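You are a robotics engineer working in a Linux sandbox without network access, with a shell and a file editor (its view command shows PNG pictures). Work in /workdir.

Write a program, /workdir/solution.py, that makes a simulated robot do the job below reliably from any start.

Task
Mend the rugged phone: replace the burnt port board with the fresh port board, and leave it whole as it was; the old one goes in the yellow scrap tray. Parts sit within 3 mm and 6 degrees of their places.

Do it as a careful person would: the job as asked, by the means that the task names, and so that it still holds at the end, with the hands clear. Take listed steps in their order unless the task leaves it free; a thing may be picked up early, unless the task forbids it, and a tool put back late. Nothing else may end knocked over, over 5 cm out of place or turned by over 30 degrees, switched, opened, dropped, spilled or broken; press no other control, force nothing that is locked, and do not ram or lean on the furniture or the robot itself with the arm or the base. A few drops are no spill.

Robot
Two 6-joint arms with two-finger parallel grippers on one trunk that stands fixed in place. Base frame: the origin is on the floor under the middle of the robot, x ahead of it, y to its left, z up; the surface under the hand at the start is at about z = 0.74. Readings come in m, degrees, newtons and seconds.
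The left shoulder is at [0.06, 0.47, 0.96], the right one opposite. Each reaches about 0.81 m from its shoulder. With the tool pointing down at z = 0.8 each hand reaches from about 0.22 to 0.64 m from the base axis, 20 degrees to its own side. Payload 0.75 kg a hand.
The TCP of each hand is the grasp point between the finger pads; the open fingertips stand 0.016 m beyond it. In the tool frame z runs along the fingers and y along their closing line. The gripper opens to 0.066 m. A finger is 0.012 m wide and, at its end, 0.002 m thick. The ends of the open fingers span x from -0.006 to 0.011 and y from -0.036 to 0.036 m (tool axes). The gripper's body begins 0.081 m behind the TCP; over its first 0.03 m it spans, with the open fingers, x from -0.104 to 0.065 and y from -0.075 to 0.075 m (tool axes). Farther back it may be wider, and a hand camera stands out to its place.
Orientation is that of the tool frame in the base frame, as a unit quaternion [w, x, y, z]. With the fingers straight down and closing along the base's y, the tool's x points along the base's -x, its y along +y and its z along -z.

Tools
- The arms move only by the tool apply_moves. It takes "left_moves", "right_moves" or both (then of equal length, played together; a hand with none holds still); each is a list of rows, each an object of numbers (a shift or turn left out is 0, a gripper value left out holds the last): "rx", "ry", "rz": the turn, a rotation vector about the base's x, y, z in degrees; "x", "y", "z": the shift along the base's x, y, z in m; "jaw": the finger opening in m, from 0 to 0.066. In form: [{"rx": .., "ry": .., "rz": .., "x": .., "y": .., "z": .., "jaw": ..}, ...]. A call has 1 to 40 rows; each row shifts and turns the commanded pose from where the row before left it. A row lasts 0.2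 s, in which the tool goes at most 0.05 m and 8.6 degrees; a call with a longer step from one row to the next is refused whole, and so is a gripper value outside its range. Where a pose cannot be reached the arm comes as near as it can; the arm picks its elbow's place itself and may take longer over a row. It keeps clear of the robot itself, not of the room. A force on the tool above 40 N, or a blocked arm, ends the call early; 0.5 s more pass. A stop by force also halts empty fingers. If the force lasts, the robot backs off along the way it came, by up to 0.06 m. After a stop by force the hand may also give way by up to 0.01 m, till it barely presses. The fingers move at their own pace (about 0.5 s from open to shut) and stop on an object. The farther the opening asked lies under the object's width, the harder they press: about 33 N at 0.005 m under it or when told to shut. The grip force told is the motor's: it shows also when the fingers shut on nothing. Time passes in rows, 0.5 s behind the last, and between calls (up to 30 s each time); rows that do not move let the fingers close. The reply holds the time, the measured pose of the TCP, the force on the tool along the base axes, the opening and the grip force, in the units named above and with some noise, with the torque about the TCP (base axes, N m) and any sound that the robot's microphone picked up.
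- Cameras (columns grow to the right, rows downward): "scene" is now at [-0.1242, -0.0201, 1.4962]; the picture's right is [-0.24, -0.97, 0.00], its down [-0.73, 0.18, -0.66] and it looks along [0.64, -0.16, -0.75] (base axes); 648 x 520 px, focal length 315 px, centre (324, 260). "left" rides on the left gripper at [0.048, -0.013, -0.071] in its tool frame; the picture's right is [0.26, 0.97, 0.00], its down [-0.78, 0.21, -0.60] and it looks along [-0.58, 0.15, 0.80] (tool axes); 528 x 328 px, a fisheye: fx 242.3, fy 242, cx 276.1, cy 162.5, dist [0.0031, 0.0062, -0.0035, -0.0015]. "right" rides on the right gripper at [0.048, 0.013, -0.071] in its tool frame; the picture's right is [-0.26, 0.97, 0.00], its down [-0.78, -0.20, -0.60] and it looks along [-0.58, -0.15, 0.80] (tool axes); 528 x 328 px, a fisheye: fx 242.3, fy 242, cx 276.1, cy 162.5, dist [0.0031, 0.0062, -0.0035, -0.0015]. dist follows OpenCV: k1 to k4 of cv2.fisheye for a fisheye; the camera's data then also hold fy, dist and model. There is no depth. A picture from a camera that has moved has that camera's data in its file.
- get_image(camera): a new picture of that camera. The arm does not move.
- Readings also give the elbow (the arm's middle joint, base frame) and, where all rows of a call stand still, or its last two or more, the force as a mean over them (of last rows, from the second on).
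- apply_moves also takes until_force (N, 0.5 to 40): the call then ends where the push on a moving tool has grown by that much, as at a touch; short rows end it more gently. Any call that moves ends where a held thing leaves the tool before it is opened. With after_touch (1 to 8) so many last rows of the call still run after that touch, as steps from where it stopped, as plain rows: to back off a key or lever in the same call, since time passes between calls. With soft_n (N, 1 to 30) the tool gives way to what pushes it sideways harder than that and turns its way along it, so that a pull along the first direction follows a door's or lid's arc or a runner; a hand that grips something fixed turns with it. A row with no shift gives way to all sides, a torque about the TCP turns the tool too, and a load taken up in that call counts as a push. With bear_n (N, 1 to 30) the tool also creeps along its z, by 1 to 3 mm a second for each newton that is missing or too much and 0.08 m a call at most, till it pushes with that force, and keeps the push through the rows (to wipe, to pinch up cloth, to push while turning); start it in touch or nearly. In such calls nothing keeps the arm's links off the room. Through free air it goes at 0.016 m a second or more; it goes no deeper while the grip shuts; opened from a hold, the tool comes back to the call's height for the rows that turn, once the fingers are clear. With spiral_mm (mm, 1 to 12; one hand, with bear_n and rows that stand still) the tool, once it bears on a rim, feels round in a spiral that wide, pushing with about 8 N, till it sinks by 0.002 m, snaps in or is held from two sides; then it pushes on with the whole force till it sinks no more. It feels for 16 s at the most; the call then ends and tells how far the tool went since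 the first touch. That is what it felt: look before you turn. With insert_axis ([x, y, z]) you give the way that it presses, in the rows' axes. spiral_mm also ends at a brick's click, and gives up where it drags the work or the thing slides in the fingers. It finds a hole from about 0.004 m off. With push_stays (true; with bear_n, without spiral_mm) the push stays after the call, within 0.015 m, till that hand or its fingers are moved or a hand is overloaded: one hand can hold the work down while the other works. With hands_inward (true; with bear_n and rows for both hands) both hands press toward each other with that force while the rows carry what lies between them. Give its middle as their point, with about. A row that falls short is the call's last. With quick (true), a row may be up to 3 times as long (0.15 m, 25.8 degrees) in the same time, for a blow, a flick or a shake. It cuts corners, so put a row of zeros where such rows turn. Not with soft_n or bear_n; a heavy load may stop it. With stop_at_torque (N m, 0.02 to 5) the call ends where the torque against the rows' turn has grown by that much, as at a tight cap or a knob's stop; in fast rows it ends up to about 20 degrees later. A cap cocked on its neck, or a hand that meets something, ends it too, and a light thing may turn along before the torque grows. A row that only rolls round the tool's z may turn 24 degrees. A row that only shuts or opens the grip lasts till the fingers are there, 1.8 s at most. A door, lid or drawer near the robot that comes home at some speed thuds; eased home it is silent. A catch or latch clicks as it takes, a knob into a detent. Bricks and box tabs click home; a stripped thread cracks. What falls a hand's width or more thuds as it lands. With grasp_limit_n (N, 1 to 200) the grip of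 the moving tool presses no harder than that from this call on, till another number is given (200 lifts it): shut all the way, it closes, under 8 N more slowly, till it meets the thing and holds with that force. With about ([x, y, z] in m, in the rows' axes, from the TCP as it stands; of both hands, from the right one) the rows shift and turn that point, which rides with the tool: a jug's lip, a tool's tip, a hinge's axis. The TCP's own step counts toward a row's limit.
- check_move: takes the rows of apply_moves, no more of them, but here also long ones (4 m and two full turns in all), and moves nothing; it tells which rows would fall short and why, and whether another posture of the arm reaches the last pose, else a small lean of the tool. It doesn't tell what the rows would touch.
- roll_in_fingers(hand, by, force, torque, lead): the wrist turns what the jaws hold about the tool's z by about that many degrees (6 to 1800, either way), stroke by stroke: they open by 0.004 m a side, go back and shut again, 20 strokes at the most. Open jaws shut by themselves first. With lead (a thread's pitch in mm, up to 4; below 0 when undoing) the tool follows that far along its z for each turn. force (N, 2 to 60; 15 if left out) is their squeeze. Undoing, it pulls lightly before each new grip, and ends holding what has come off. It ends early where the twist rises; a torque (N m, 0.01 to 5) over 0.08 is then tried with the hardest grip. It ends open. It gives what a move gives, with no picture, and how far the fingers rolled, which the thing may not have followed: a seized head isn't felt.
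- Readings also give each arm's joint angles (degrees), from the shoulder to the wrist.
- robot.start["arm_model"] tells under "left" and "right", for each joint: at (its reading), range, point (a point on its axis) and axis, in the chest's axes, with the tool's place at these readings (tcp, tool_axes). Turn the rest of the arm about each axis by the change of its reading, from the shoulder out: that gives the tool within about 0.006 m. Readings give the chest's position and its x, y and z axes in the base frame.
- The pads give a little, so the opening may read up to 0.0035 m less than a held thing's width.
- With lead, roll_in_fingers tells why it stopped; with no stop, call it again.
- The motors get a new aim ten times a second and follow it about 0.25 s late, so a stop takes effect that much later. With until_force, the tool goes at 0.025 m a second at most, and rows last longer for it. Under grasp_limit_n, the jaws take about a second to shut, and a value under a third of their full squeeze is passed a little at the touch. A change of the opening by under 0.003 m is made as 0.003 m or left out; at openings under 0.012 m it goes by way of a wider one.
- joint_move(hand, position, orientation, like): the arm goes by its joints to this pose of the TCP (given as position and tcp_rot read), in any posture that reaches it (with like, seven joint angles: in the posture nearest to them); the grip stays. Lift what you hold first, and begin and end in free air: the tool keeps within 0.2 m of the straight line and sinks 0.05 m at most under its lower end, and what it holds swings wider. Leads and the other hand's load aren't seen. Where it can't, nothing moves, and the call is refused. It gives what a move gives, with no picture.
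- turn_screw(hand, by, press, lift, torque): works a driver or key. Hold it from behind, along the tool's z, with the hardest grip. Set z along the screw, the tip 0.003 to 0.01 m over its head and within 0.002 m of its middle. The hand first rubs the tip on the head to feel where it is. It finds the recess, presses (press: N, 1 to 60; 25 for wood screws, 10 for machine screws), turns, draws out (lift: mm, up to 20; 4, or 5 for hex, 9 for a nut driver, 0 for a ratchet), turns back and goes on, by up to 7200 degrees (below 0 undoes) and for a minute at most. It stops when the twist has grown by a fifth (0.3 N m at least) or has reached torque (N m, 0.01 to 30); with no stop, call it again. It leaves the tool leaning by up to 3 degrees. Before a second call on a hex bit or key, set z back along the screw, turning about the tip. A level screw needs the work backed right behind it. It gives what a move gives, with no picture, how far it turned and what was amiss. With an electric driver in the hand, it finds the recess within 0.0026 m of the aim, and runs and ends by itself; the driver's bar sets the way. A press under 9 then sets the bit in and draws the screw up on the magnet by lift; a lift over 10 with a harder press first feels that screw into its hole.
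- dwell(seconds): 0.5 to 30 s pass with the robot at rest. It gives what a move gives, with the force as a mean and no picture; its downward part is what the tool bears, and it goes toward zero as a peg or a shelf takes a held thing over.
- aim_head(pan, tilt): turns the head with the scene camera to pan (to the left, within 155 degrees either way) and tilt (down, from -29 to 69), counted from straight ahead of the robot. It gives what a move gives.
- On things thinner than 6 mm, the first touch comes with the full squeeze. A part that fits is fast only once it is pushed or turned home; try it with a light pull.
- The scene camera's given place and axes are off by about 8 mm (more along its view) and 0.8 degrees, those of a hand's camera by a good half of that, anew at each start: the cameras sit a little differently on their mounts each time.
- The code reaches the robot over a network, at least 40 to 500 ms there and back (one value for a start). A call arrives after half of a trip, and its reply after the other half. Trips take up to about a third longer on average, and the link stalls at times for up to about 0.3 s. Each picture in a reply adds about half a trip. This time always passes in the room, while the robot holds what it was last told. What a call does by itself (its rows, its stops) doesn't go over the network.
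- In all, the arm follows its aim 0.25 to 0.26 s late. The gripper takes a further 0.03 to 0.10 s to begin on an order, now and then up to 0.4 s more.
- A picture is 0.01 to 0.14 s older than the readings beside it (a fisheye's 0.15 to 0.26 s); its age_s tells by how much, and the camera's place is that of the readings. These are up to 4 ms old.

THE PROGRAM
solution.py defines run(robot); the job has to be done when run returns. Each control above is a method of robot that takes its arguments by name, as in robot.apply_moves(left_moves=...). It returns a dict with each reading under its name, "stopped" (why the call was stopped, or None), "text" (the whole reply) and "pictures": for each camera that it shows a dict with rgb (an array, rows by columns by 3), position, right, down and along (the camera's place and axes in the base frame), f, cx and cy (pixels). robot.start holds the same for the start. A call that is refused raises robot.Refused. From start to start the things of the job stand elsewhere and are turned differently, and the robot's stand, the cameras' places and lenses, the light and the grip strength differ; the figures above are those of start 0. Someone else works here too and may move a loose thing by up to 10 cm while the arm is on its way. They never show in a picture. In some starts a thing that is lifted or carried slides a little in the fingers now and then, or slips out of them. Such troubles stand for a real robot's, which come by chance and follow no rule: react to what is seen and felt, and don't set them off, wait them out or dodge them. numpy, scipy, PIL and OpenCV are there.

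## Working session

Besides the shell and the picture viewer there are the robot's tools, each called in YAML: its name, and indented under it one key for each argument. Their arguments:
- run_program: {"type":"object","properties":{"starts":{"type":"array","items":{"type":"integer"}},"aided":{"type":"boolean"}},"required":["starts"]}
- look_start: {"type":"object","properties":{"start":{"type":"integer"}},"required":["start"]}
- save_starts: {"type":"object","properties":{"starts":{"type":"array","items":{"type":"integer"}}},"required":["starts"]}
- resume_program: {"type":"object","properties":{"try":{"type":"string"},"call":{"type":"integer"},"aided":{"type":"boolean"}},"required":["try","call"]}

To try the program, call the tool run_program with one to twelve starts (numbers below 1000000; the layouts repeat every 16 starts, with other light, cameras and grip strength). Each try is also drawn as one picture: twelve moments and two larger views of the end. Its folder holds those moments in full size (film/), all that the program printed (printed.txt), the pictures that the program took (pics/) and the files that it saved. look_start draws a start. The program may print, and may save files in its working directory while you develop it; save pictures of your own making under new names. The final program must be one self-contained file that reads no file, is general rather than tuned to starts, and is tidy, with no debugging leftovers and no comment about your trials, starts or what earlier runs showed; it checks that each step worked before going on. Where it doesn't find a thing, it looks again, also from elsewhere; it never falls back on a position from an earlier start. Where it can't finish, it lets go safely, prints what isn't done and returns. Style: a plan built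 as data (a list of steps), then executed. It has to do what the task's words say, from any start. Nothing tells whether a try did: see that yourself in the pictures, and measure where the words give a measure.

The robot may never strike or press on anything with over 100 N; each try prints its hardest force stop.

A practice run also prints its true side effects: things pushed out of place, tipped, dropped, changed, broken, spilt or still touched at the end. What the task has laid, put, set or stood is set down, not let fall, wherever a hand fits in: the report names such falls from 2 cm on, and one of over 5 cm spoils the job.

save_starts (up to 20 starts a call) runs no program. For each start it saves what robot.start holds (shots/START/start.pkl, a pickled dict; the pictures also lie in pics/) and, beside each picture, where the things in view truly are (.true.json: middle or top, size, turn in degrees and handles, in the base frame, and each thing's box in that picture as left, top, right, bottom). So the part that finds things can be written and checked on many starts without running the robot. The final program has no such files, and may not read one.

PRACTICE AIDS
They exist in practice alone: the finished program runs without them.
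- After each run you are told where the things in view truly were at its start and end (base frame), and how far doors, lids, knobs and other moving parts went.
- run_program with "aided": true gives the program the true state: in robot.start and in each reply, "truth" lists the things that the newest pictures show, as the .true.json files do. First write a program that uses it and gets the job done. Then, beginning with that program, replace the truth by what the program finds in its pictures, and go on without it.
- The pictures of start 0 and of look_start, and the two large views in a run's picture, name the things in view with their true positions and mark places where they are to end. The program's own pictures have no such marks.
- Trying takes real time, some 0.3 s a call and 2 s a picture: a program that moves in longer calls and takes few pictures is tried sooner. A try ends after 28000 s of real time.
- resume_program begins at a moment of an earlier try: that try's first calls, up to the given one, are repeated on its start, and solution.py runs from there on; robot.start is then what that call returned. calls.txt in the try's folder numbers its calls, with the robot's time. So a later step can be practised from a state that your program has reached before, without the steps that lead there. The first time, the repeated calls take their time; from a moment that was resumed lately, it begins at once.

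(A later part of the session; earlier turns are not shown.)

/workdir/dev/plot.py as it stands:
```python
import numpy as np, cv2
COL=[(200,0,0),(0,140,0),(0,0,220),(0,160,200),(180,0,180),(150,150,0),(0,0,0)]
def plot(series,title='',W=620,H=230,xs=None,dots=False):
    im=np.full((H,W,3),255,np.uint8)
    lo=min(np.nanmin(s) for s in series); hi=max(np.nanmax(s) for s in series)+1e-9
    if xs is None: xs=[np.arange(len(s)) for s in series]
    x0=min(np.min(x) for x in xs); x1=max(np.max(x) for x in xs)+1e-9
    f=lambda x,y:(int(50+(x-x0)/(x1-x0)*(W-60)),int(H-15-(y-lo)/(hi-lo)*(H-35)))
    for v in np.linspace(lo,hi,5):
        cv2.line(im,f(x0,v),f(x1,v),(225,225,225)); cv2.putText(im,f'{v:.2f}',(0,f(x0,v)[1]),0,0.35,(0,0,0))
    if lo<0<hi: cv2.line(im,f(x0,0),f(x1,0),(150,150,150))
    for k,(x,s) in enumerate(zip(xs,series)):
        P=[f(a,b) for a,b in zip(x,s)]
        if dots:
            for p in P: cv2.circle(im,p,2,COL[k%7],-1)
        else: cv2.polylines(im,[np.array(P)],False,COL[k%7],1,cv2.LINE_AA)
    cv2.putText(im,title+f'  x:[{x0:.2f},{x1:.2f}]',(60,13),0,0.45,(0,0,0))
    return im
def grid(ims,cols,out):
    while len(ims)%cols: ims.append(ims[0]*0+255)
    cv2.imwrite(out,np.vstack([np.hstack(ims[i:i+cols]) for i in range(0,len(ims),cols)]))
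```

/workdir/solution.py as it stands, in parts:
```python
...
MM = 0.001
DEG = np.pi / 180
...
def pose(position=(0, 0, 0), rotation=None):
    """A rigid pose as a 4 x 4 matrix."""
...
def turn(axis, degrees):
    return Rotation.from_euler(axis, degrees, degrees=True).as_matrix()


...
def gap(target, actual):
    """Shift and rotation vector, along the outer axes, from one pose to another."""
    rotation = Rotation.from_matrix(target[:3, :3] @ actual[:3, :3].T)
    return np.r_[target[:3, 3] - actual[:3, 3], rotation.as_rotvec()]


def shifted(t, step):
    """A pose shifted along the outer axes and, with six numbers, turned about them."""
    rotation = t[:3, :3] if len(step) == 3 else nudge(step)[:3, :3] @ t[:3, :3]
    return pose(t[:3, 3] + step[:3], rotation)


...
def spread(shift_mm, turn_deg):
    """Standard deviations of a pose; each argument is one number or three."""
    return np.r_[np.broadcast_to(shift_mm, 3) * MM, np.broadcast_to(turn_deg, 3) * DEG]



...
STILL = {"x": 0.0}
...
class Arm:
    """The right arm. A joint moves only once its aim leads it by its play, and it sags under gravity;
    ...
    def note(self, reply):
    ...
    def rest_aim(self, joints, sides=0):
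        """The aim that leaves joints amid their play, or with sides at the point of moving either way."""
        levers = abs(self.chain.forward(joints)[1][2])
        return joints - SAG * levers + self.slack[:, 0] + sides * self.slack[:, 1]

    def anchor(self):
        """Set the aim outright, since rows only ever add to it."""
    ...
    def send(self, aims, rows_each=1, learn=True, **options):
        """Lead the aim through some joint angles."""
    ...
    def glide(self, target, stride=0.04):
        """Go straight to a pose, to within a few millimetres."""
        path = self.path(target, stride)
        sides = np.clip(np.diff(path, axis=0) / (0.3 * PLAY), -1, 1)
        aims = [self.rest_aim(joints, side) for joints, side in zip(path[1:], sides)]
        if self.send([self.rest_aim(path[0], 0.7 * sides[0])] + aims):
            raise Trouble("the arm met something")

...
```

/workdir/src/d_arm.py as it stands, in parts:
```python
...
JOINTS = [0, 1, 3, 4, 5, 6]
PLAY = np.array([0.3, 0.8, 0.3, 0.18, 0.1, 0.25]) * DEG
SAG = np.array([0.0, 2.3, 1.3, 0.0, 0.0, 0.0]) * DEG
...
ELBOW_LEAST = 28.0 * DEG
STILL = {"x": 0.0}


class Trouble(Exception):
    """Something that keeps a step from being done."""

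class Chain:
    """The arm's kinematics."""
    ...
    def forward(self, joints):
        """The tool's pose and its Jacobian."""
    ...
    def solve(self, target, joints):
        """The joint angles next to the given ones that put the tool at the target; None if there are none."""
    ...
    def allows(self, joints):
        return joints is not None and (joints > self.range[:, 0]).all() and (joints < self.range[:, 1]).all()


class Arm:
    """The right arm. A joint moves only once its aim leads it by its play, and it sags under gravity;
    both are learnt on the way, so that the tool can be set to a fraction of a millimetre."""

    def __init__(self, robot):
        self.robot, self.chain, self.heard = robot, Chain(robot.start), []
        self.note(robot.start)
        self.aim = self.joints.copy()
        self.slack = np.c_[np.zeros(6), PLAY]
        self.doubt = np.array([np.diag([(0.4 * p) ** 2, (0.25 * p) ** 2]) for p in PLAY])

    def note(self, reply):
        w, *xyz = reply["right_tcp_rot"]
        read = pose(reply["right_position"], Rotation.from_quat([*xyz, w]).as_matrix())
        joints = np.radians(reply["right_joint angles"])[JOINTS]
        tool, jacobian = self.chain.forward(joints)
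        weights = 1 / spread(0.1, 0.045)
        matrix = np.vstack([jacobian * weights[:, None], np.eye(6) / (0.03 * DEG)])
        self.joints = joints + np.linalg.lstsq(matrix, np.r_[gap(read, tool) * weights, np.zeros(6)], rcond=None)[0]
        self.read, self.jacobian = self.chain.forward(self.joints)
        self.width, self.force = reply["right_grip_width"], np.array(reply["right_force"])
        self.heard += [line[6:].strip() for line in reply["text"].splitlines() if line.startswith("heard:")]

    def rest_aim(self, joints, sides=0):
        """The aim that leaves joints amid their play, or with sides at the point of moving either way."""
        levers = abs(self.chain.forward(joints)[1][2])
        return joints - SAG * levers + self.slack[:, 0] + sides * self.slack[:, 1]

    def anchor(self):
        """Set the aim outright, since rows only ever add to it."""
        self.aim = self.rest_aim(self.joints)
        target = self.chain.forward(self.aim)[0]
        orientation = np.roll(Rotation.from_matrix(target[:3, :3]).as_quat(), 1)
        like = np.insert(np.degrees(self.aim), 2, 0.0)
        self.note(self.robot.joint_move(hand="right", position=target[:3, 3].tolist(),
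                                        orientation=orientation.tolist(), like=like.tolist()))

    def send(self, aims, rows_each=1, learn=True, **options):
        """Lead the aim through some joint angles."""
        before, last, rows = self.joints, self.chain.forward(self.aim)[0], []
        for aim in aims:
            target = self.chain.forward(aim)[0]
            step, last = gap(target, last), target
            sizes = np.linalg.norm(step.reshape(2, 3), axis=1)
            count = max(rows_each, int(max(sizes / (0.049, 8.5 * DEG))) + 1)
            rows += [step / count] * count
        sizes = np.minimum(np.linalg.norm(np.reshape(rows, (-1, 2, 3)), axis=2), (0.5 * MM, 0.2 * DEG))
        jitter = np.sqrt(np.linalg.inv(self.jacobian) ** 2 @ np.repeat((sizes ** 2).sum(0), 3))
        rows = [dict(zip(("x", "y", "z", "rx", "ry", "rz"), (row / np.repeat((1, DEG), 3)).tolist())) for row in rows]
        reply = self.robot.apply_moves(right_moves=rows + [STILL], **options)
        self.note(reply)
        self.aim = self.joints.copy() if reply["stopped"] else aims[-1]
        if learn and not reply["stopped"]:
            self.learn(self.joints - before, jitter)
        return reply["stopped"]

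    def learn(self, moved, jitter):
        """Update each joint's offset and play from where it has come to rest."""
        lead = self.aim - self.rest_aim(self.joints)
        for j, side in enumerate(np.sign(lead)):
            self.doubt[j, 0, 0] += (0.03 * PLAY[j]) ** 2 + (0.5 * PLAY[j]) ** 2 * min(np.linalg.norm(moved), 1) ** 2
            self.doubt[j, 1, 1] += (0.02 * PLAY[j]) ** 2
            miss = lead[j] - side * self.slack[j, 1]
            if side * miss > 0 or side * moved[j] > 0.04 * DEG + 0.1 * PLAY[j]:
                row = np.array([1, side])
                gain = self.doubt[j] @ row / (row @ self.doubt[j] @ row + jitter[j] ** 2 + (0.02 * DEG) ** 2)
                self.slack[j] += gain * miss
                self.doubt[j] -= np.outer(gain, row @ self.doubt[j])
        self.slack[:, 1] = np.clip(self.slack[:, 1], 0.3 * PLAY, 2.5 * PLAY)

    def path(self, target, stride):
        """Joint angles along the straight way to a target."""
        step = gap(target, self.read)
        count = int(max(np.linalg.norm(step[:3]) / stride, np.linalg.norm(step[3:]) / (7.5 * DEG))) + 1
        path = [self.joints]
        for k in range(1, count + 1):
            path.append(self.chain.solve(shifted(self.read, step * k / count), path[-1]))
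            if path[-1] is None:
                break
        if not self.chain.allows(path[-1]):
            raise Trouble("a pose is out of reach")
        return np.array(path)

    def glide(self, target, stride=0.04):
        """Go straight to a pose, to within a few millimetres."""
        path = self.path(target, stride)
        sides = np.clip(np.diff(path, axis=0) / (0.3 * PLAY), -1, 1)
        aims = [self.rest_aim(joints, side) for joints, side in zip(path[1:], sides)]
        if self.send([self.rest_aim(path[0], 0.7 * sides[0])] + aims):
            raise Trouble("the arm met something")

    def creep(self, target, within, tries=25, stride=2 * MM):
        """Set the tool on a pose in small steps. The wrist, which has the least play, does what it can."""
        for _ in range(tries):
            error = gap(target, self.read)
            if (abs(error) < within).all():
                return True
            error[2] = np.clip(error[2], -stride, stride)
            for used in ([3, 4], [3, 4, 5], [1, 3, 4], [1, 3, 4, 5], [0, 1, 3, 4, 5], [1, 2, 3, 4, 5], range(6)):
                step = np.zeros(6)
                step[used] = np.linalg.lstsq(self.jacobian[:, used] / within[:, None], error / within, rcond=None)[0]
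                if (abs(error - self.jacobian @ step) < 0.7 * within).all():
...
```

```bash
cd /workdir && cat runs/016_start1/printed.txt | cut -c1-170 | head -48
```

```text
 {'rz': 0.5} 4 dT [ 1.25  1.8  -0.1   0.21 -0.38  1.8 ] dq [ 0.    0.02  0.03  0.12 -0.67 -1.78] tau [ 0.54 -0.22 -0.97  0.15 -0.78  0.05]
 {'rz': 0.004} 20 dT [-0.84 -0.73 -0.59 -0.15  0.25 -0.01] dq [-0.02 -0.    0.1   0.07  0.19 -0.05] tau [-0.38 -0.41 -0.04 -0.15  0.16  0.  ]
 {'rz': 0.004} 20 dT [-0.12  0.04 -0.28 -0.03  0.01  0.02] dq [ 0.02  0.03  0.   -0.02  0.    0.01] tau [-0.59 -0.5  -0.27 -0.22  0.    0.03]
 {'rz': 0.004} 20 dT [-0.14  0.   -0.18 -0.02  0.03  0.07] dq [ 0.    0.01  0.02  0.02  0.   -0.07] tau [-0.09  0.05  0.08 -0.03  0.07  0.03]
 {'rz': 0.004} 20 dT [-0.06  0.11 -0.35 -0.01  0.02  0.01] dq [ 0.01  0.05 -0.02  0.   -0.    0.  ] tau [0.02 0.1  0.41 0.04 0.32 0.04]
 {'rz': 0.014} 20 dT [-0.11  0.11 -0.18 -0.02  0.    0.05] dq [ 0.02  0.02  0.01 -0.01 -0.01 -0.03] tau [-0.43 -0.85 -0.54 -0.16 -0.1   0.04]
 {'rz': 0.014} 20 dT [-0.08  0.01 -0.09 -0.01  0.01  0.  ] dq [0.01 0.   0.01 0.   0.   0.  ] tau [-0.16 -0.01 -0.06 -0.04 -0.03  0.02]
 {'rz': 0.014} 20 dT [ 0.49  0.08 -0.44  0.03 -0.21  0.09] dq [ 0.01 -0.02  0.15 -0.13 -0.31 -0.01] tau [ 0.04 -0.97 -1.21  0.04 -0.58  0.07]
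 {'rz': 0.014} 20 dT [-0.84  0.58 -0.03  0.06  0.16  0.36] dq [ 0.03 -0.03  0.04  0.21  0.03 -0.39] tau [-0.05  0.15 -0.01 -0.05 -0.1  -0.01]
 {'rz': 0.04} 20 dT [ 0.09  0.58 -0.43  0.09 -0.02  0.9 ] dq [-0.02 -0.    0.09  0.18 -0.26 -0.96] tau [ 0.08 -0.31 -0.58  0.03 -0.34  0.06]
 {'rz': 0.04} 20 dT [-0.3  -0.43 -0.97 -0.2   0.    0.84] dq [ 0.   -0.02  0.22 -0.05 -0.16 -0.82] tau [ 0.14  0.02 -0.71  0.04 -0.59  0.01]
 {'rz': 0.04} 20 dT [-0.52 -0.17  0.15 -0.06  0.16  0.69] dq [-0.03 -0.06  0.06  0.18  0.08 -0.8 ] tau [-0.37 -0.03 -0.51 -0.03 -0.37  0.08]
 {'rz': 0.04} 20 dT [-0.1   1.3  -1.45  0.29 -0.08  1.07] dq [-0.   -0.01  0.31  0.31 -0.67 -1.1 ] tau [ 0.56 -0.91 -1.78  0.21 -1.12  0.1 ]
 {'rz': 0.14} 20 dT [-0.48 -0.31 -0.31 -0.26  0.24  2.93] dq [-0.13 -0.05  0.13  0.41 -0.02 -3.21] tau [ 0.31 -0.11 -0.24  0.17 -0.19  0.02]
 {'rz': 0.14} 20 dT [ 0.58  0.75 -0.28  0.19 -0.01  2.78] dq [-0.17 -0.06  0.16  0.58 -0.5  -3.11] tau [ 0.21 -0.63 -1.91  0.06 -1.33  0.05]
 {'rz': 0.14} 20 dT [ 0.01 -0.59 -1.44 -0.04  0.16  2.7 ] dq [-0.22 -0.04  0.34  0.53 -0.38 -3.08] tau [ 0.15 -0.04 -1.49  0.03 -1.22  0.04]
 {'rz': 0.14} 20 dT [-0.75 -0.36 -2.1  -0.11 -0.01  2.54] dq [-0.08 -0.13  0.65  0.3  -0.64 -2.7 ] tau [ 0.11 -0.26 -2.07 -0.03 -1.61  0.03]
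 {'rz': 0.3} 1 dT [-0.01  0.03  0.09 -0.02  0.02  0.46] dq [-0.02 -0.01 -0.    0.08  0.   -0.51] tau [ 0.41  0.21 -1.11  0.11 -1.05  0.06]
 {'rz': 0.3} 1 dT [-0.22 -1.25  0.04  0.13  0.45  0.43] dq [-0.26 -0.05  0.04  0.54  0.22 -0.87] tau [-0.58  0.6  -0.32 -0.14 -0.56  0.04]
 {'rz': 0.3} 1 dT [ 0.01  0.01  0.17  0.01 -0.01 -0.  ] dq [ 0.   -0.02 -0.   -0.    0.01 -0.  ] tau [ 0.54 -0.12 -0.86  0.2  -0.72  0.03]
 {'rz': 0.3} 1 dT [ 0.09  0.15  0.3   0.01 -0.03  0.4 ] dq [-0.01 -0.02 -0.01  0.05 -0.02 -0.43] tau [ 0.14  0.96  0.23  0.06 -0.23  0.06]
 {'rz': 0.3} 1 dT [ 0.08  0.07  0.27 -0.02 -0.04  0.37] dq [-0.   -0.02 -0.02  0.01  0.   -0.38] tau [ 0.62  0.83 -0.72  0.2  -0.92  0.05]
 {'rz': 0.3} 1 dT [ 0.07  0.02  0.18 -0.05 -0.04  0.42] dq [-0.   -0.01 -0.01 -0.   -0.   -0.42] tau [-0.57  0.78 -0.09 -0.21 -0.44 -0.01]
 {'z': -0.003} 4 dT [ 1.7   1.52 -2.36  0.69 -0.69  0.05] dq [-0.03 -0.04  0.65  0.06 -1.57  0.  ] tau [ 0.21 -0.53 -0.82  0.06 -0.43  0.01]
 {'z': -2e-05} 20 dT [-0.01 -0.44 -0.98 -0.04  0.05 -0.02] dq [-0.04  0.05  0.09  0.   -0.08 -0.01] tau [ 0.29 -0.93 -0.58  0.1  -0.06  0.05]
 {'z': -2e-05} 20 dT [-0.16 -0.37 -0.64 -0.04  0.06 -0.02] dq [-0.02  0.02  0.09  0.01 -0.04 -0.01] tau [-0.08 -0.77 -0.67 -0.02 -0.23  0.03]
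 {'z': -2e-05} 20 dT [-0.09 -0.36 -0.4  -0.03  0.05  0.04] dq [-0.03  0.    0.07  0.02 -0.02 -0.08] tau [-0.12 -0.26 -0.17  0.   -0.01  0.05]
 {'z': -2e-05} 20 dT [-0.05 -0.24 -0.36 -0.04  0.04 -0.01] dq [-0.01  0.02  0.03 -0.    0.   -0.  ] tau [-0.08  0.38  0.17  0.01 -0.01  0.05]
 {'z': -4e-05} 20 dT [-0.05 -0.23 -0.31 -0.05  0.04 -0.  ] dq [-0.01  0.02  0.01 -0.01  0.02 -0.  ] tau [ 0.11  0.28  0.11  0.09 -0.01  0.07]
 {'z': -4e-05} 20 dT [ 0.07 -0.1  -0.17 -0.01  0.   -0.01] dq [-0.01  0.02  0.   -0.   -0.01 -0.  ] tau [-0.25  0.04  0.04 -0.04  0.04  0.01]
 {'z': -4e-05} 20 dT [-0.2  -0.04 -0.02 -0.02  0.03  0.  ] dq [ 0.01 -0.01  0.03  0.    0.02  0.  ] tau [0.04 0.19 0.35 0.08 0.24 0.06]
 {'z': -4e-05} 20 dT [-0.04 -0.12 -0.28 -0.01  0.01 -0.  ] dq [-0.01  0.01  0.03 -0.   -0.02 -0.  ] tau [0.13 0.31 0.48 0.08 0.27 0.03]
 {'z': -0.00014} 20 dT [ 0.65  0.32 -0.2   0.15 -0.16 -0.  ] dq [-0.02  0.01  0.04  0.01 -0.28 -0.01] tau [ 0.3  -0.71 -0.35  0.08  0.04  0.01]
 {'z': -0.00014} 20 dT [ 0.6   0.35 -0.42  0.12 -0.12 -0.  ] dq [-0.02  0.06 -0.    0.01 -0.22 -0.  ] tau [-0.77 -0.22  0.52 -0.23  0.56  0.03]
 {'z': -0.00014} 20 dT [ 0.29  0.22 -0.97  0.1  -0.08 -0.  ] dq [-0.01  0.06  0.09  0.02 -0.28 -0.  ] tau [-0.05 -0.38 -0.3   0.01 -0.05  0.04]
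 {'z': -0.00014} 20 dT [ 0.02  0.01 -1.11  0.02 -0.04  0.02] dq [ 0.    0.06  0.12 -0.02 -0.22 -0.  ] tau [-0.26 -1.26 -0.61 -0.06  0.05  0.04]
 {'z': -0.0004} 20 dT [ 0.06  0.19 -7.45  0.13 -0.12  0.09] dq [-0.    0.46  0.67 -0.01 -1.3  -0.01] tau [ 0.27 -1.39 -1.32  0.07 -0.48 -0.  ]
 {'z': -0.0004} 20 dT [-0.23 -0.23 -8.48 -0.1   0.14  0.03] dq [-0.01  0.7   0.38 -0.01 -0.92  0.01] tau [-0.48 -0.56 -0.29 -0.11  0.03  0.04]
 {'z': -0.0004} 20 dT [-0.27 -0.13 -9.11 -0.04  0.03  0.06] dq [ 0.01  0.71  0.52 -0.05 -1.18  0.03] tau [-0.25 -0.13  0.62 -0.1   0.54 -0.05]
 {'z': -0.0004} 20 dT [ 0.57  0.53 -5.71  0.15 -0.19  0.02] dq [ 0.    0.48  0.29 -0.04 -1.01  0.06] tau [ 0.22 -0.95 -0.89  0.01 -0.31 -0.07]
 {'z': -0.001} 1 dT [ 0.04 -0.06 -1.   -0.01  0.02 -0.  ] dq [-0.01  0.1   0.02 -0.   -0.09 -0.  ] tau [-0.48 -0.72 -0.27 -0.16  0.1  -0.07]
 {'z': -0.001} 1 dT [-0.03 -0.22 -0.75 -0.02  0.02 -0.01] dq [-0.01  0.05  0.06 -0.   -0.08 -0.  ] tau [-0.34 -0.98 -0.48 -0.12  0.03 -0.06]
 {'z': -0.001} 1 dT [-0.36 -0.   -2.17  0.    0.02  0.02] dq [ 0.02  0.14  0.18  0.01 -0.3   0.01] tau [-0.65 -1.1  -0.94 -0.21 -0.28 -0.01]
 {'z': -0.001} 1 dT [-0.24 -0.29 -1.34 -0.06  0.09 -0.01] dq [-0.01  0.11  0.05  0.01 -0.05 -0.  ] tau [-0.38 -0.37 -0.04 -0.13  0.14 -0.02]
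 {'z': -0.001} 1 dT [ 0.06  0.57 -0.29  0.08 -0.09  0.04] dq [ 0.04  0.02  0.03 -0.   -0.18  0.01] tau [ 0.33 -0.71 -0.42  0.09 -0.04 -0.  ]
 {'z': -0.001} 1 dT [-0.01 -0.44 -1.53 -0.09  0.11 -0.03] dq [-0.03  0.17 -0.02  0.   -0.01 -0.01] tau [-0.18 -0.79 -0.16 -0.02  0.21  0.  ]
 {'z': -0.001} 1 dT [ 0.03  0.   -0.29 -0.01 -0.07  0.03] dq [ 0.02  0.    0.07 -0.06 -0.11  0.02] tau [ 0.   -0.94 -0.76 -0.05 -0.21 -0.05]
 {'z': -0.001} 1 dT [ 0.2  -0.01 -0.58  0.04 -0.06  0.01] dq [-0.01  0.04  0.06 -0.02 -0.17  0.  ] tau [ 0.63 -1.03 -0.6   0.18 -0.05 -0.05]
```

```bash
cd /workdir && cat > dev/e13.py <<'E'
import pickle
np.set_printoptions(precision=3, suppress=True, linewidth=200)
def tool(yaw=0,pitch=0): return turn('z',yaw)@turn('y',-pitch)@np.diag([-1.,1,-1])
def run(robot):
    a=Arm(robot); a.anchor(); a.glide(pose([0.51,-0.09,0.85],tool(0,14))); L={}
    for sg in (1,-1):
        a.send([a.aim+sg*np.radians([2,-3,2,2,2,2])],learn=False); C=[]
        for k in range(24):
            r=robot.dwell(seconds=1 if k<8 else 3); a.note(r); C.append(np.r_[r['time'],a.joints,a.aim])
        L['creep',sg]=np.array(C)
    for key,unit,sets in (('rz',1,[(0.01,1),(0.03,1),(0.1,1),(0.3,1),(0.003,10),(0.01,10),(0.03,10),(0.1,10),(0.003,30),(0.01,30)]),('y',0.001,[(0.03,1),(0.1,1),(0.3,1),(1,1),(0.01,10),(0.03,10),(0.1,10),(0.01,30)])):
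        for s,n in sets:
            Q=[]
            for k in range(12):
                a.note(robot.apply_moves(right_moves=[{key:s*unit*(-1)**k}]*n+[STILL])); Q.append(a.joints)
            Q=np.array(Q)/DEG; L[key,s,n]=Q
            print(key,s,n,np.sqrt((Q[2::2].var(0,ddof=1)+Q[3::2].var(0,ddof=1))/2))
    pickle.dump(L,open('log.pkl','wb'))
E
cat src/{a_geom,d_arm}.py dev/e13.py > solution.py
```

```text
(no output)
```

run_program:
  starts: [1]
  aided: true

```text
start 1: the program ran to its end; ended at 718 s after 268 calls; force stops 0; side effects: none; picture: runs/017_start1/film.png
truly, at the start (base frame, m): fresh port board middle [0.348, -0.057, 0.756], turned 169.0 degrees; orange back cover middle [0.5, -0.116, 0.768], turned 180.0 degrees; yellow scrap tray top [0.37, -0.181, 0.744], turned 174.0 degrees; board rest middle [0.348, -0.057, 0.746], turned 169.0 degrees; yellow scrap tray middle [0.37, -0.181, 0.752], turned 174.0 degrees; rugged phone middle [0.5, -0.135, 0.759], turned 180.0 degrees; leaflet middle [0.505, -0.464, 0.873], turned -175.0 degrees
truly, at the end (base frame, m): fresh port board middle [0.348, -0.057, 0.756], turned 169.0 degrees; orange back cover middle [0.5, -0.116, 0.768], turned 180.0 degrees; yellow scrap tray top [0.37, -0.181, 0.744], turned 174.0 degrees; rugged phone middle [0.5, -0.135, 0.759], turned 180.0 degrees; board rest middle [0.348, -0.057, 0.746], turned 169.0 degrees; yellow scrap tray middle [0.37, -0.181, 0.752], turned 174.0 degrees; yellow plug middle [0.822, -0.133, 0.745], turned -180.0 degrees; yellow lead middle [0.85, -0.042, 0.743]; leaflet middle [0.505, -0.464, 0.873], turned -175.0 degrees; yellow plug middle [0.878, -0.133, 0.745], turned 180.0 degrees; blue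 plug middle [0.922, -0.129, 0.744], turned -180.0 degrees
rz 0.01 1 [0.002 0.006 0.001 0.004 0.003 0.023]
rz 0.03 1 [0.003 0.022 0.008 0.001 0.01  0.002]
rz 0.1 1 [0.    0.004 0.001 0.    0.002 0.   ]
rz 0.3 1 [0.    0.003 0.    0.    0.001 0.   ]
rz 0.003 10 [0.    0.004 0.001 0.    0.002 0.   ]
rz 0.01 10 [0.001 0.005 0.016 0.    0.033 0.   ]
rz 0.03 10 [0. 0. 0. 0. 0. 0.]
rz 0.1 10 [0.01  0.021 0.102 0.123 0.129 0.15 ]
rz 0.003 30 [0.006 0.021 0.033 0.012 0.048 0.057]
rz 0.01 30 [0.005 0.006 0.007 0.005 0.014 0.026]
y 0.03 1 [0. 0. 0. 0. 0. 0.]
y 0.1 1 [0. 0. 0. 0. 0. 0.]
y 0.3 1 [0. 0. 0. 0. 0. 0.]
y 1 1 [0.004 0.011 0.034 0.007 0.031 0.002]
y 0.01 10 [0. 0. 0. 0. 0. 0.]
y 0.03 10 [0.003 0.003 0.004 0.001 0.    0.001]
y 0.1 10 [0.004 0.017 0.027 0.011 0.066 0.003]
y 0.01 30 [0.004 0.028 0.029 0.001 0.008 0.002]
```

```bash
cd /workdir && python - <<'E'
exec(open('dev/dv.py').read())
L=pickle.load(open('runs/017_start1/log.pkl','rb'))
ims=[]
for j in range(6):
    ims.append(plot([np.degrees(L['creep',s][:,1+j]-L['creep',s][:,7+j]) for s in (1,-1)],f'j{j} q-aim',xs=[L['creep',s][:,0]-L['creep',s][0,0] for s in (1,-1)],W=500,H=220))
ks=[k for k in L if k[0]!='creep']
for j in (2,3,4):
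    ims.append(plot([np.concatenate([L[k][:,j] for k in ks])],f'j{j}',W=500,H=220))
grid(ims,3,'/tmp/a.png')
E
```

```text
(no output)
```

View /tmp/a.png

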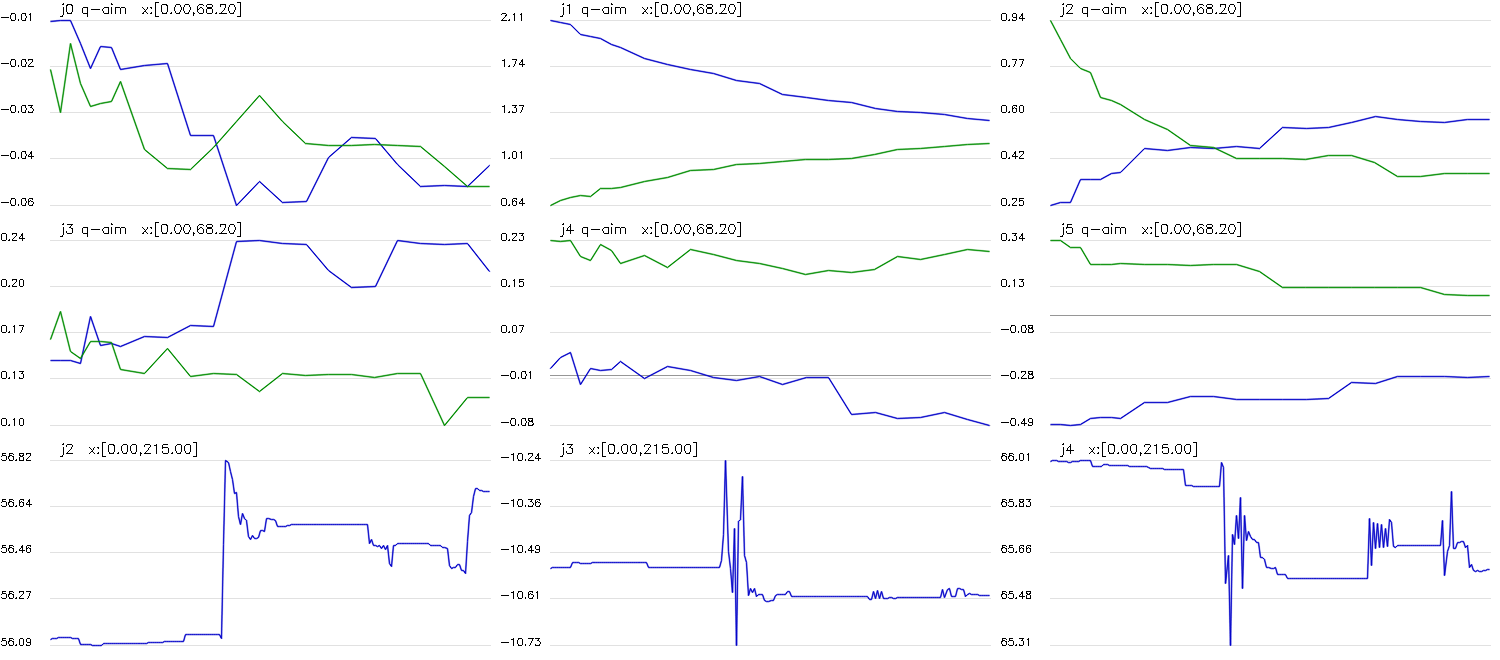

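```bash
cd /workdir && cat > dev/e14.py <<'E'
import pickle
np.set_printoptions(precision=3, suppress=True, linewidth=200)
def tool(yaw=0,pitch=0): return turn('z',yaw)@turn('y',-pitch)@np.diag([-1.,1,-1])
def run(robot):
    a=Arm(robot); a.anchor(); a.glide(pose([0.51,-0.09,0.85],tool(0,14))); L={}
    a.send([a.rest_aim(a.joints)],learn=False); a.note(robot.dwell(seconds=15))
    for name,j,s,n in (('j5',5,0.1,22),('j4',4,0.05,24),('j3',3,0.07,20)):
        C=[]
        for sg in (1,-1):
            for k in range(n):
                aim=a.aim.copy(); aim[j]+=sg*s*DEG; a.send([aim],learn=False); C.append(np.r_[a.joints,a.aim])
        L[name]=np.array(C)/DEG
    pickle.dump(L,open('log.pkl','wb'))
E
cat src/{a_geom,d_arm}.py dev/e14.py > solution.py
```

```text
(no output)
```

run_program:
  starts: [1]
  aided: true

```text
start 1: the program ran to its end; ended at 151 s after 136 calls; force stops 0; side effects: none; picture: runs/018_start1/film.png
truly, at the start (base frame, m): fresh port board middle [0.348, -0.057, 0.756], turned 169.0 degrees; orange back cover middle [0.5, -0.116, 0.768], turned 180.0 degrees; yellow scrap tray top [0.37, -0.181, 0.744], turned 174.0 degrees; board rest middle [0.348, -0.057, 0.746], turned 169.0 degrees; yellow scrap tray middle [0.37, -0.181, 0.752], turned 174.0 degrees; rugged phone middle [0.5, -0.135, 0.759], turned 180.0 degrees; leaflet middle [0.505, -0.464, 0.873], turned -175.0 degrees
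truly, at the end (base frame, m): fresh port board middle [0.348, -0.057, 0.756], turned 169.0 degrees; orange back cover middle [0.5, -0.116, 0.768], turned 180.0 degrees; yellow scrap tray top [0.37, -0.181, 0.744], turned 174.0 degrees; rugged phone middle [0.5, -0.135, 0.759], turned 180.0 degrees; board rest middle [0.348, -0.057, 0.746], turned 169.0 degrees; yellow scrap tray middle [0.37, -0.181, 0.752], turned 174.0 degrees; yellow plug middle [0.822, -0.133, 0.745], turned -180.0 degrees; yellow lead middle [0.85, -0.042, 0.743]; leaflet middle [0.505, -0.464, 0.873], turned -175.0 degrees; yellow plug middle [0.878, -0.133, 0.745], turned 180.0 degrees; blue plug middle [0.922, -0.129, 0.744], turned -180.0 degrees
```

```bash
cd /workdir && python - <<'E'
exec(open('dev/dv.py').read())
L=pickle.load(open('runs/018_start1/log.pkl','rb'))
ims=[]
for k,C in L.items():
    j=int(k[1]); C=C-C[0]
    ims.append(plot([C[:,i] for i in range(6)]+[C[:,6+j]],k,W=1200,H=330))
grid(ims,1,'/tmp/a.png')
E
```

```text
(no output)
```

View /tmp/a.png

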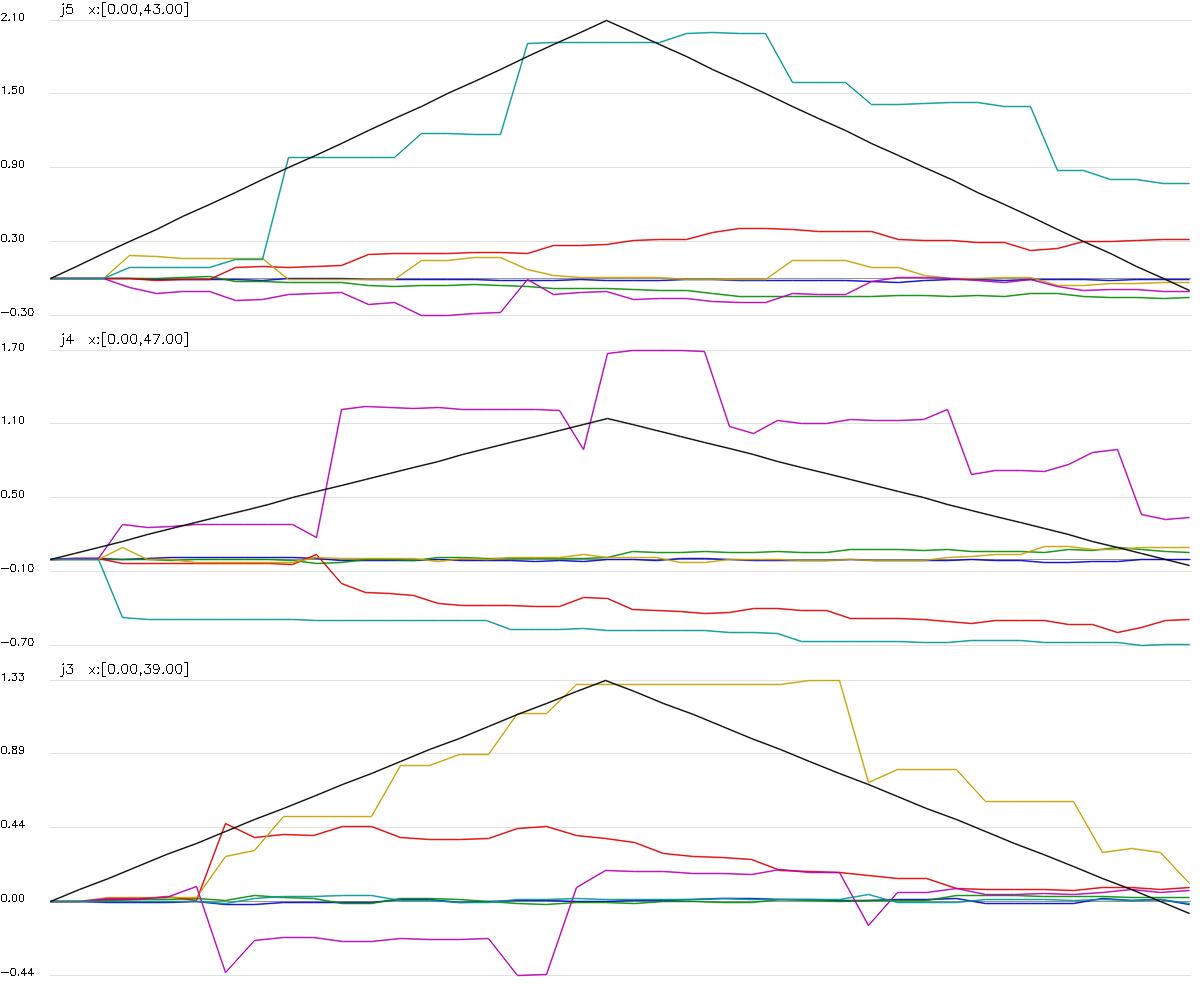

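```bash
cd /workdir && python - <<'E'
s=open('src/d_arm.py').read()
i=s.index('class Arm:')
s=s[:i]+'''class Arm:
    """The right arm. A joint follows only once its aim leads it by its play, and it sags under gravity."""

    def __init__(self, robot):
        self.robot, self.chain, self.heard = robot, Chain(robot.start), []
        self.lead, self.offset, self.time = np.zeros(6), np.zeros(6), robot.start["time"]
        self.note(robot.start)
        self.aim = self.joints.copy()

    def note(self, reply):
        w, *xyz = reply["right_tcp_rot"]
        read = pose(reply["right_position"], Rotation.from_quat([*xyz, w]).as_matrix())
        joints = np.radians(reply["right_joint angles"])[JOINTS]
        tool, jacobian = self.chain.forward(joints)
        weights = 1 / spread(0.1, 0.045)
        matrix = np.vstack([jacobian * weights[:, None], np.eye(6) / (0.03 * DEG)])
        self.joints = joints + np.linalg.lstsq(matrix, np.r_[gap(read, tool) * weights, np.zeros(6)], rcond=None)[0]
        self.read, self.jacobian = self.chain.forward(self.joints)
        self.width, self.force = reply["right_grip_width"], np.array(reply["right_force"])
        self.heard += [line[6:].strip() for line in reply["text"].splitlines() if line.startswith("heard:")]
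        self.lead *= np.exp((self.time - reply["time"]) / CREEP_TIME)
        self.time = reply["time"]

    def aim_for(self, joints, lead=0):
        """The aim that leads these joint angles by so much, with the sag made up for."""
        return joints - SAG * abs(self.chain.forward(joints)[1][2]) + self.offset + lead

    def anchor(self):
        """Set the aim outright, since rows only ever add to it."""
        self.aim = self.aim_for(self.joints)
        target = self.chain.forward(self.aim)[0]
        orientation = np.roll(Rotation.from_matrix(target[:3, :3]).as_quat(), 1)
        like = np.insert(np.degrees(self.aim), 2, 0.0)
        self.note(self.robot.joint_move(hand="right", position=target[:3, 3].tolist(),
                                        orientation=orientation.tolist(), like=like.tolist()))

    def send(self, aims, free=True, **options):
        """Lead the aim through some joint angles. In free air, learn how far off they end."""
        rows, lead, last = [], self.lead, self.chain.forward(self.aim)[0]
        for aim in aims:
            target = self.chain.forward(aim)[0]
            step = gap(target, last)
            count = int(max(np.linalg.norm(step[:3]) / 0.049, np.linalg.norm(step[3:]) / (8.5 * DEG))) + 1
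            rows += [dict(zip(ROW_KEYS, (step / count / np.repeat((1, DEG), 3)).tolist()))] * count
            lead, last, self.aim = np.clip(lead + aim - self.aim, -PLAY, PLAY), target, aim
        reply = self.robot.apply_moves(right_moves=rows + [STILL], **options)
        self.note(reply)
        self.lead = lead
        if reply["stopped"]:
            self.aim, self.lead = self.joints.copy(), np.zeros(6)
            raise Trouble("the arm met something")
        if free:
            self.offset += 0.3 * (self.aim - self.aim_for(self.joints, self.lead))

    def path(self, start, targets, stride):
        """Joint angles along straight lines through some poses."""
        path = [self.joints]
        for target in targets:
            step = gap(target, start)
            count = int(max(np.linalg.norm(step[:3]) / stride, np.linalg.norm(step[3:]) / (7.5 * DEG))) + 1
            for k in range(1, count + 1):
                path.append(self.chain.solve(shifted(start, step * k / count), path[-1]))
                if path[-1] is None:
                    break
            if not self.chain.allows(path[-1]):
                raise Trouble("a pose is out of reach")
            start = target
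        return np.array(path)

    def glide(self, *targets, stride=0.04, free=True):
        """Go straight through some poses, to within a few millimetres."""
        path = self.path(self.read, targets, stride)
        leads = np.clip(np.diff(path, axis=0) * 6, -PLAY, PLAY)
        aims = [self.aim_for(joints, lead) for joints, lead in zip(path[1:], leads)]
        self.send([self.aim_for(path[0], 0.7 * leads[0])] + aims, free)

    def push(self, step, rows=1, **options):
        """Shift the aim, and with six numbers turn it, without regard to the play."""
        start, aims = self.chain.forward(self.aim)[0], [self.aim]
        for k in range(1, rows + 1):
            aims.append(self.chain.solve(shifted(start, np.asarray(step) * k / rows), aims[-1]))
            if aims[-1] is None:
                raise Trouble("a pose is out of reach")
        self.send(aims[1:], **options)

    def slope(self, target):
        """A steep way down to a pose on which all the large joints keep turning one way, per unit of height."""
        outward = np.r_[(target[:3, 3] - self.chain.points[0])[:2], 0]
        outward /= np.linalg.norm(outward)
        return UP + SLANT[0] * outward + SLANT[1] * np.cross(UP, outward)

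    def jaws(self, width, **options):
        self.note(self.robot.apply_moves(right_moves=[{"jaw": float(width)}, STILL], **options))
'''
s=s.replace('STILL = {"x": 0.0}','STILL = {"x": 0.0}\nROW_KEYS = ("x", "y", "z", "rx", "ry", "rz")\nCREEP_TIME = np.array([15.0, 40.0, 12.0, 30.0, 30.0, 40.0])\nUP = np.array([0.0, 0.0, 1.0])\nSLANT = (0.1, 0.2)')
open('src/d_arm.py','w').write(s)
E
cat > dev/e15.py <<'E'
np.set_printoptions(precision=2, suppress=True, linewidth=200)
def tool(yaw=0,pitch=0): return turn('z',yaw)@turn('y',-pitch)@np.diag([-1.,1,-1])
def run(robot):
    a=Arm(robot); a.anchor(); rng=np.random.default_rng(0)
    for p,R in (([0.515,-0.075,0.83],tool(0,16)),([0.5,-0.12,0.83],tool(90,0)),([0.36,-0.07,0.81],tool(25,16))):
        T=pose(p,R); s=a.slope(T); o=(s-UP)*0; o[:2]=(T[:2,3]-a.chain.points[0][:2]); o/=np.linalg.norm(o); B=np.array([o,np.cross(UP,o),UP])
        a.glide(shifted(T,s*0.05))
        for k in range(3):
            T=shifted(T,rng.normal(size=6)*spread((1,1,0),(0,0,0.5)))
            a.glide(shifted(T,s*0.035),shifted(T,s*0.022),stride=0.012); out=[]
            e=gap(a.read,shifted(T,s*0.022)); print('glide',B@e[:3]/MM,e[3:]/DEG,'off',a.offset/DEG)
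            for h in (0.014,0.008,0.004,0.001,-0.001):
                a.push(gap(shifted(T,s*h),a.read)[:3],rows=2); e=gap(a.read,shifted(T,s*h)); out.append(B@e[:3]/MM)
            print('   ',*out,e[3:]/DEG)
E
cat src/{a_geom,d_arm}.py dev/e15.py > solution.py
```

```text
(no output)
```

run_program:
  starts: [1,2]
  aided: true

```text
start 1: the program ran to its end; ended at 82 s after 58 calls; force stops 0; side effects: none; picture: runs/019_start1/film.png
truly, at the start (base frame, m): fresh port board middle [0.348, -0.057, 0.756], turned 169.0 degrees; orange back cover middle [0.5, -0.116, 0.768], turned 180.0 degrees; yellow scrap tray top [0.37, -0.181, 0.744], turned 174.0 degrees; board rest middle [0.348, -0.057, 0.746], turned 169.0 degrees; yellow scrap tray middle [0.37, -0.181, 0.752], turned 174.0 degrees; rugged phone middle [0.5, -0.135, 0.759], turned 180.0 degrees; leaflet middle [0.505, -0.464, 0.873], turned -175.0 degrees
truly, at the end (base frame, m): fresh port board middle [0.348, -0.057, 0.756], turned 169.0 degrees; orange back cover middle [0.5, -0.116, 0.768], turned 180.0 degrees; yellow scrap tray top [0.37, -0.181, 0.744], turned 174.0 degrees; board rest middle [0.348, -0.057, 0.746], turned 169.0 degrees; yellow scrap tray middle [0.37, -0.181, 0.752], turned 174.0 degrees; rugged phone middle [0.5, -0.135, 0.759], turned 180.0 degrees; leaflet middle [0.505, -0.464, 0.873], turned -175.0 degrees
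glide [-0.53 -1.02 -1.37] [-0.09  0.24 -0.14] off [-0.03  0.05 -0.27  0.03  0.03 -0.08]
    [1.19 0.29 1.98] [-0.33 -0.41 -0.95] [0.25 0.46 1.38] [-0.27 -0.03  0.16] [-0.4  -0.41 -0.99] [-0.04  0.18 -0.16]
glide [-0.36 -1.01 -1.01] [ 0.21 -0.08 -0.01] off [ 0.08 -0.01 -0.06 -0.09 -0.08  0.02]
    [0.93 0.75 1.94] [-0.81  0.16 -1.5 ] [-0.06  0.51  0.78] [0.77 0.34 1.03] [-0.99 -0.7  -2.18] [ 0.15 -0.02  0.07]
glide [-0.71 -0.34 -1.33] [-0.33  0.04  0.01] off [ 0.04  0.06 -0.21 -0.08  0.08  0.01]
    [0.63 0.18 1.6 ] [-0.39 -0.09 -0.67] [0.49 0.34 0.74] [-0.37 -0.14 -0.94] [-0.43 -0.42  0.19] [-0.23  0.07  0.02]
glide [ 0.91 -0.01  0.37] [ 0.25 -0.25 -0.11] off [ 0.02  0.02 -0.26  0.02  0.1  -0.1 ]
    [-1.3   0.32 -2.14] [ 0.08 -0.06  2.03] [0.55 0.42 0.5 ] [ 0.04 -0.02 -0.7 ] [-0.57 -0.53 -0.73] [ 0.17 -0.14 -0.05]
glide [-0.16 -0.07  1.64] [-0.28  0.12  0.12] off [-0.02  0.05 -0.37  0.06  0.18 -0.13]
    [0.52 0.17 0.55] [-0.08  0.1   0.7 ] [-0.96 -0.6  -1.22] [-1.46 -0.21 -2.03] [-1.67 -0.01 -1.75] [-0.66  0.62  0.17]
glide [1.06 0.04 0.49] [0.23 0.06 0.01] off [ 0.   -0.09 -0.05  0.1  -0.24  0.01]
    [-0.64  0.06 -1.28] [-0.01  0.4   0.32] [ 0.28 -0.61  1.43] [ 0.61 -0.33  0.45] [-0.93  0.2  -2.07] [0.18 0.16 0.03]
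glide [-0.5  -0.86  0.88] [-0.05 -0.02 -0.19] off [-0.02 -0.01 -0.03 -0.04 -0.15  0.06]
    [ 0.32 -0.17 -0.68] [-0.06  0.91 -0.16] [ 0.15 -0.33  0.36] [-0.6  -0.15 -0.23] [-0.95  0.06 -1.35] [-0.27  0.15 -0.21]
glide [ 0.89 -0.52  0.79] [ 0.47 -0.07 -0.24] off [ 0.03 -0.   -0.09 -0.07 -0.07 -0.08]
    [-0.18 -0.28 -0.08] [-0.62  0.59  0.11] [ 0.33 -0.14 -0.17] [-0.15  0.27 -0.14] [-0.14 -0.59 -0.57] [ 0.29 -0.09  0.08]
glide [ 0.26 -0.14  0.49] [-0.25 -0.2  -0.14] off [ 0.05  0.05 -0.18  0.02  0.1   0.02]
    [ 0.1  -0.14  0.07] [-0.3   0.91  0.75] [-0.28 -0.59 -1.26] [ 0.21 -0.05  0.14] [-0.19  0.12  0.15] [-0.18 -0.05 -0.1 ]

start 2: the program ran to its end; ended at 82 s after 58 calls; force stops 0; side effects: none; picture: runs/019_start2/film.png
truly, at the start (base frame, m): fresh port board middle [0.354, -0.047, 0.756], turned -153.0 degrees; orange back cover middle [0.5, -0.116, 0.768], turned 180.0 degrees; yellow scrap tray top [0.357, -0.163, 0.744], turned -176.0 degrees; leaflet middle [0.527, -0.493, 0.873], turned -174.0 degrees; board rest middle [0.354, -0.047, 0.746], turned -153.0 degrees; yellow scrap tray middle [0.357, -0.163, 0.752], turned -176.0 degrees; rugged phone middle [0.5, -0.135, 0.759], turned 180.0 degrees
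truly, at the end (base frame, m): fresh port board middle [0.354, -0.047, 0.756], turned -153.0 degrees; orange back cover middle [0.5, -0.116, 0.768], turned 180.0 degrees; yellow scrap tray top [0.357, -0.163, 0.744], turned -176.0 degrees; board rest middle [0.354, -0.047, 0.746], turned -153.0 degrees; yellow scrap tray middle [0.357, -0.163, 0.752], turned -176.0 degrees; rugged phone middle [0.5, -0.135, 0.759], turned 180.0 degrees; leaflet middle [0.527, -0.493, 0.873], turned -174.0 degrees
glide [ 0.69 -1.07 -0.05] [ 0.02 -0.21  0.09] off [-0.02  0.25 -0.42 -0.    0.1   0.08]
    [-1.73 -0.08 -3.41] [-1.33  0.22 -1.7 ] [-0.84  0.69  0.37] [0.55 0.26 0.97] [ 2.2  -0.01  1.55] [-0.1  -0.03 -0.11]
glide [ 0.19 -0.2   0.66] [ 0.05  0.2  -0.41] off [-0.05  0.09 -0.35  0.07  0.02 -0.07]
    [ 1.51 -0.31  1.21] [-1.79  0.61 -4.81] [-1.91 -0.35 -0.38] [-1.4  -0.56 -0.36] [ 0.56 -0.09  0.01] [-0.31  0.67 -0.6 ]
glide [ 0.31 -0.2  -0.73] [ 0.09 -0.12  0.06] off [ 0.02 -0.1  -0.09 -0.13 -0.25 -0.04]
    [0.2  0.54 0.84] [ 0.94 -0.84  2.71] [ 0.   -0.17 -1.28] [-0.82  0.15 -1.57] [-1.23  0.25 -1.17] [ 0.03 -0.1   0.05]
glide [ 2.03 -0.03  1.3 ] [ 0.24 -0.57 -0.14] off [ 0.01  0.04 -0.35 -0.01  0.19 -0.1 ]
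    [-1.48 -0.17 -2.84] [-1.65 -0.96 -0.31] [-1.92 -0.28 -1.28] [-0.27  0.22 -0.58] [0.42 0.59 1.26] [-0.55  0.41 -0.14]
glide [-0.3   1.41 -3.19] [0.   0.04 0.15] off [ 0.01 -0.18 -0.32  0.08  0.01 -0.17]
    [ 0.31 -0.18  2.1 ] [ 1.33 -0.38  2.08] [-0.33 -0.7  -1.09] [-1.41 -0.05 -1.57] [-2.3  -0.03 -0.83] [-0.24  0.23  0.1 ]
glide [-0.43  0.66  3.06] [ 0.33 -0.17 -0.03] off [ 0.   -0.01 -0.45  0.06  0.11 -0.13]
    [ 0.12 -0.47  0.78] [0.74 0.05 0.92] [-0.08  0.11 -1.53] [-0.57 -0.44 -0.88] [-0.33 -0.1   0.43] [ 0.3  -0.17 -0.03]
glide [ 1.35 -0.27  0.07] [-0.12 -0.09 -0.26] off [-0.03  0.22 -0.41  0.04  0.15 -0.08]
    [ 0.73 -0.32  0.51] [-0.87 -0.94 -0.26] [-1.03 -0.17 -2.76] [-0.79  0.38  0.15] [-0.81  0.68 -0.68] [-0.6   0.15 -0.2 ]
glide [ 1.37 -0.53  0.96] [ 0.39 -0.01 -0.09] off [ 0.05 -0.04 -0.12  0.13 -0.03 -0.11]
    [ 0.12  0.7  -0.1 ] [-0.92  0.4   0.32] [-0.31  0.64 -0.48] [ 0.41 -0.44 -0.18] [ 0.36 -0.26 -0.54] [0.31 0.15 0.02]
glide [-1.95 -2.23 -2.51] [-0.34  0.23 -0.51] off [ 0.12 -0.11 -0.12 -0.17 -0.01  0.07]
    [ 0.77 -1.07  0.99] [0.83 0.24 1.32] [0.28 0.89 0.45] [-0.7   0.98 -1.03] [-0.74  0.19  0.7 ] [-0.17 -0.14 -0.17]
```

```bash
cd /workdir && cat > dev/e16.py <<'E'
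import pickle
np.set_printoptions(precision=3, suppress=True, linewidth=200)
def tool(yaw=0,pitch=0): return turn('z',yaw)@turn('y',-pitch)@np.diag([-1.,1,-1])
def run(robot):
    a=Arm(robot); a.anchor(); a.glide(pose([0.51,-0.09,0.85],tool(0,14))); L={}
    a.send([a.aim_for(a.joints)],free=False); a.note(robot.dwell(seconds=10))
    which=int(abs(robot.start['right_position'][0]*1e4))
    tests=[('x',[{'x':0.0001}]*25+[{'x':-0.0001}]*25),('zbig',[{'z':0.004},{'z':-0.004}]*10),('tbig',[{'x':-0.0014,'y':0.0016},{'x':0.0014,'y':-0.0016}]*10),('ry',[{'ry':0.04}]*30+[{'ry':-0.04}]*30),('there and back',[[{'z':0.004},{'z':-0.004}]]*14)]
    for name,rows in tests:
        C=[]
        for row in rows:
            r=robot.apply_moves(right_moves=(row if type(row)==list else [row])+[STILL]*3); a.note(r); C.append(np.r_[a.joints/DEG,r['right_force'],r['right_ft_torque']])
        L[name]=np.array(C)
    L['J']=a.jacobian
    pickle.dump(L,open('log.pkl','wb'))
E
cat src/{a_geom,d_arm}.py dev/e16.py > solution.py
```

```text
(no output)
```

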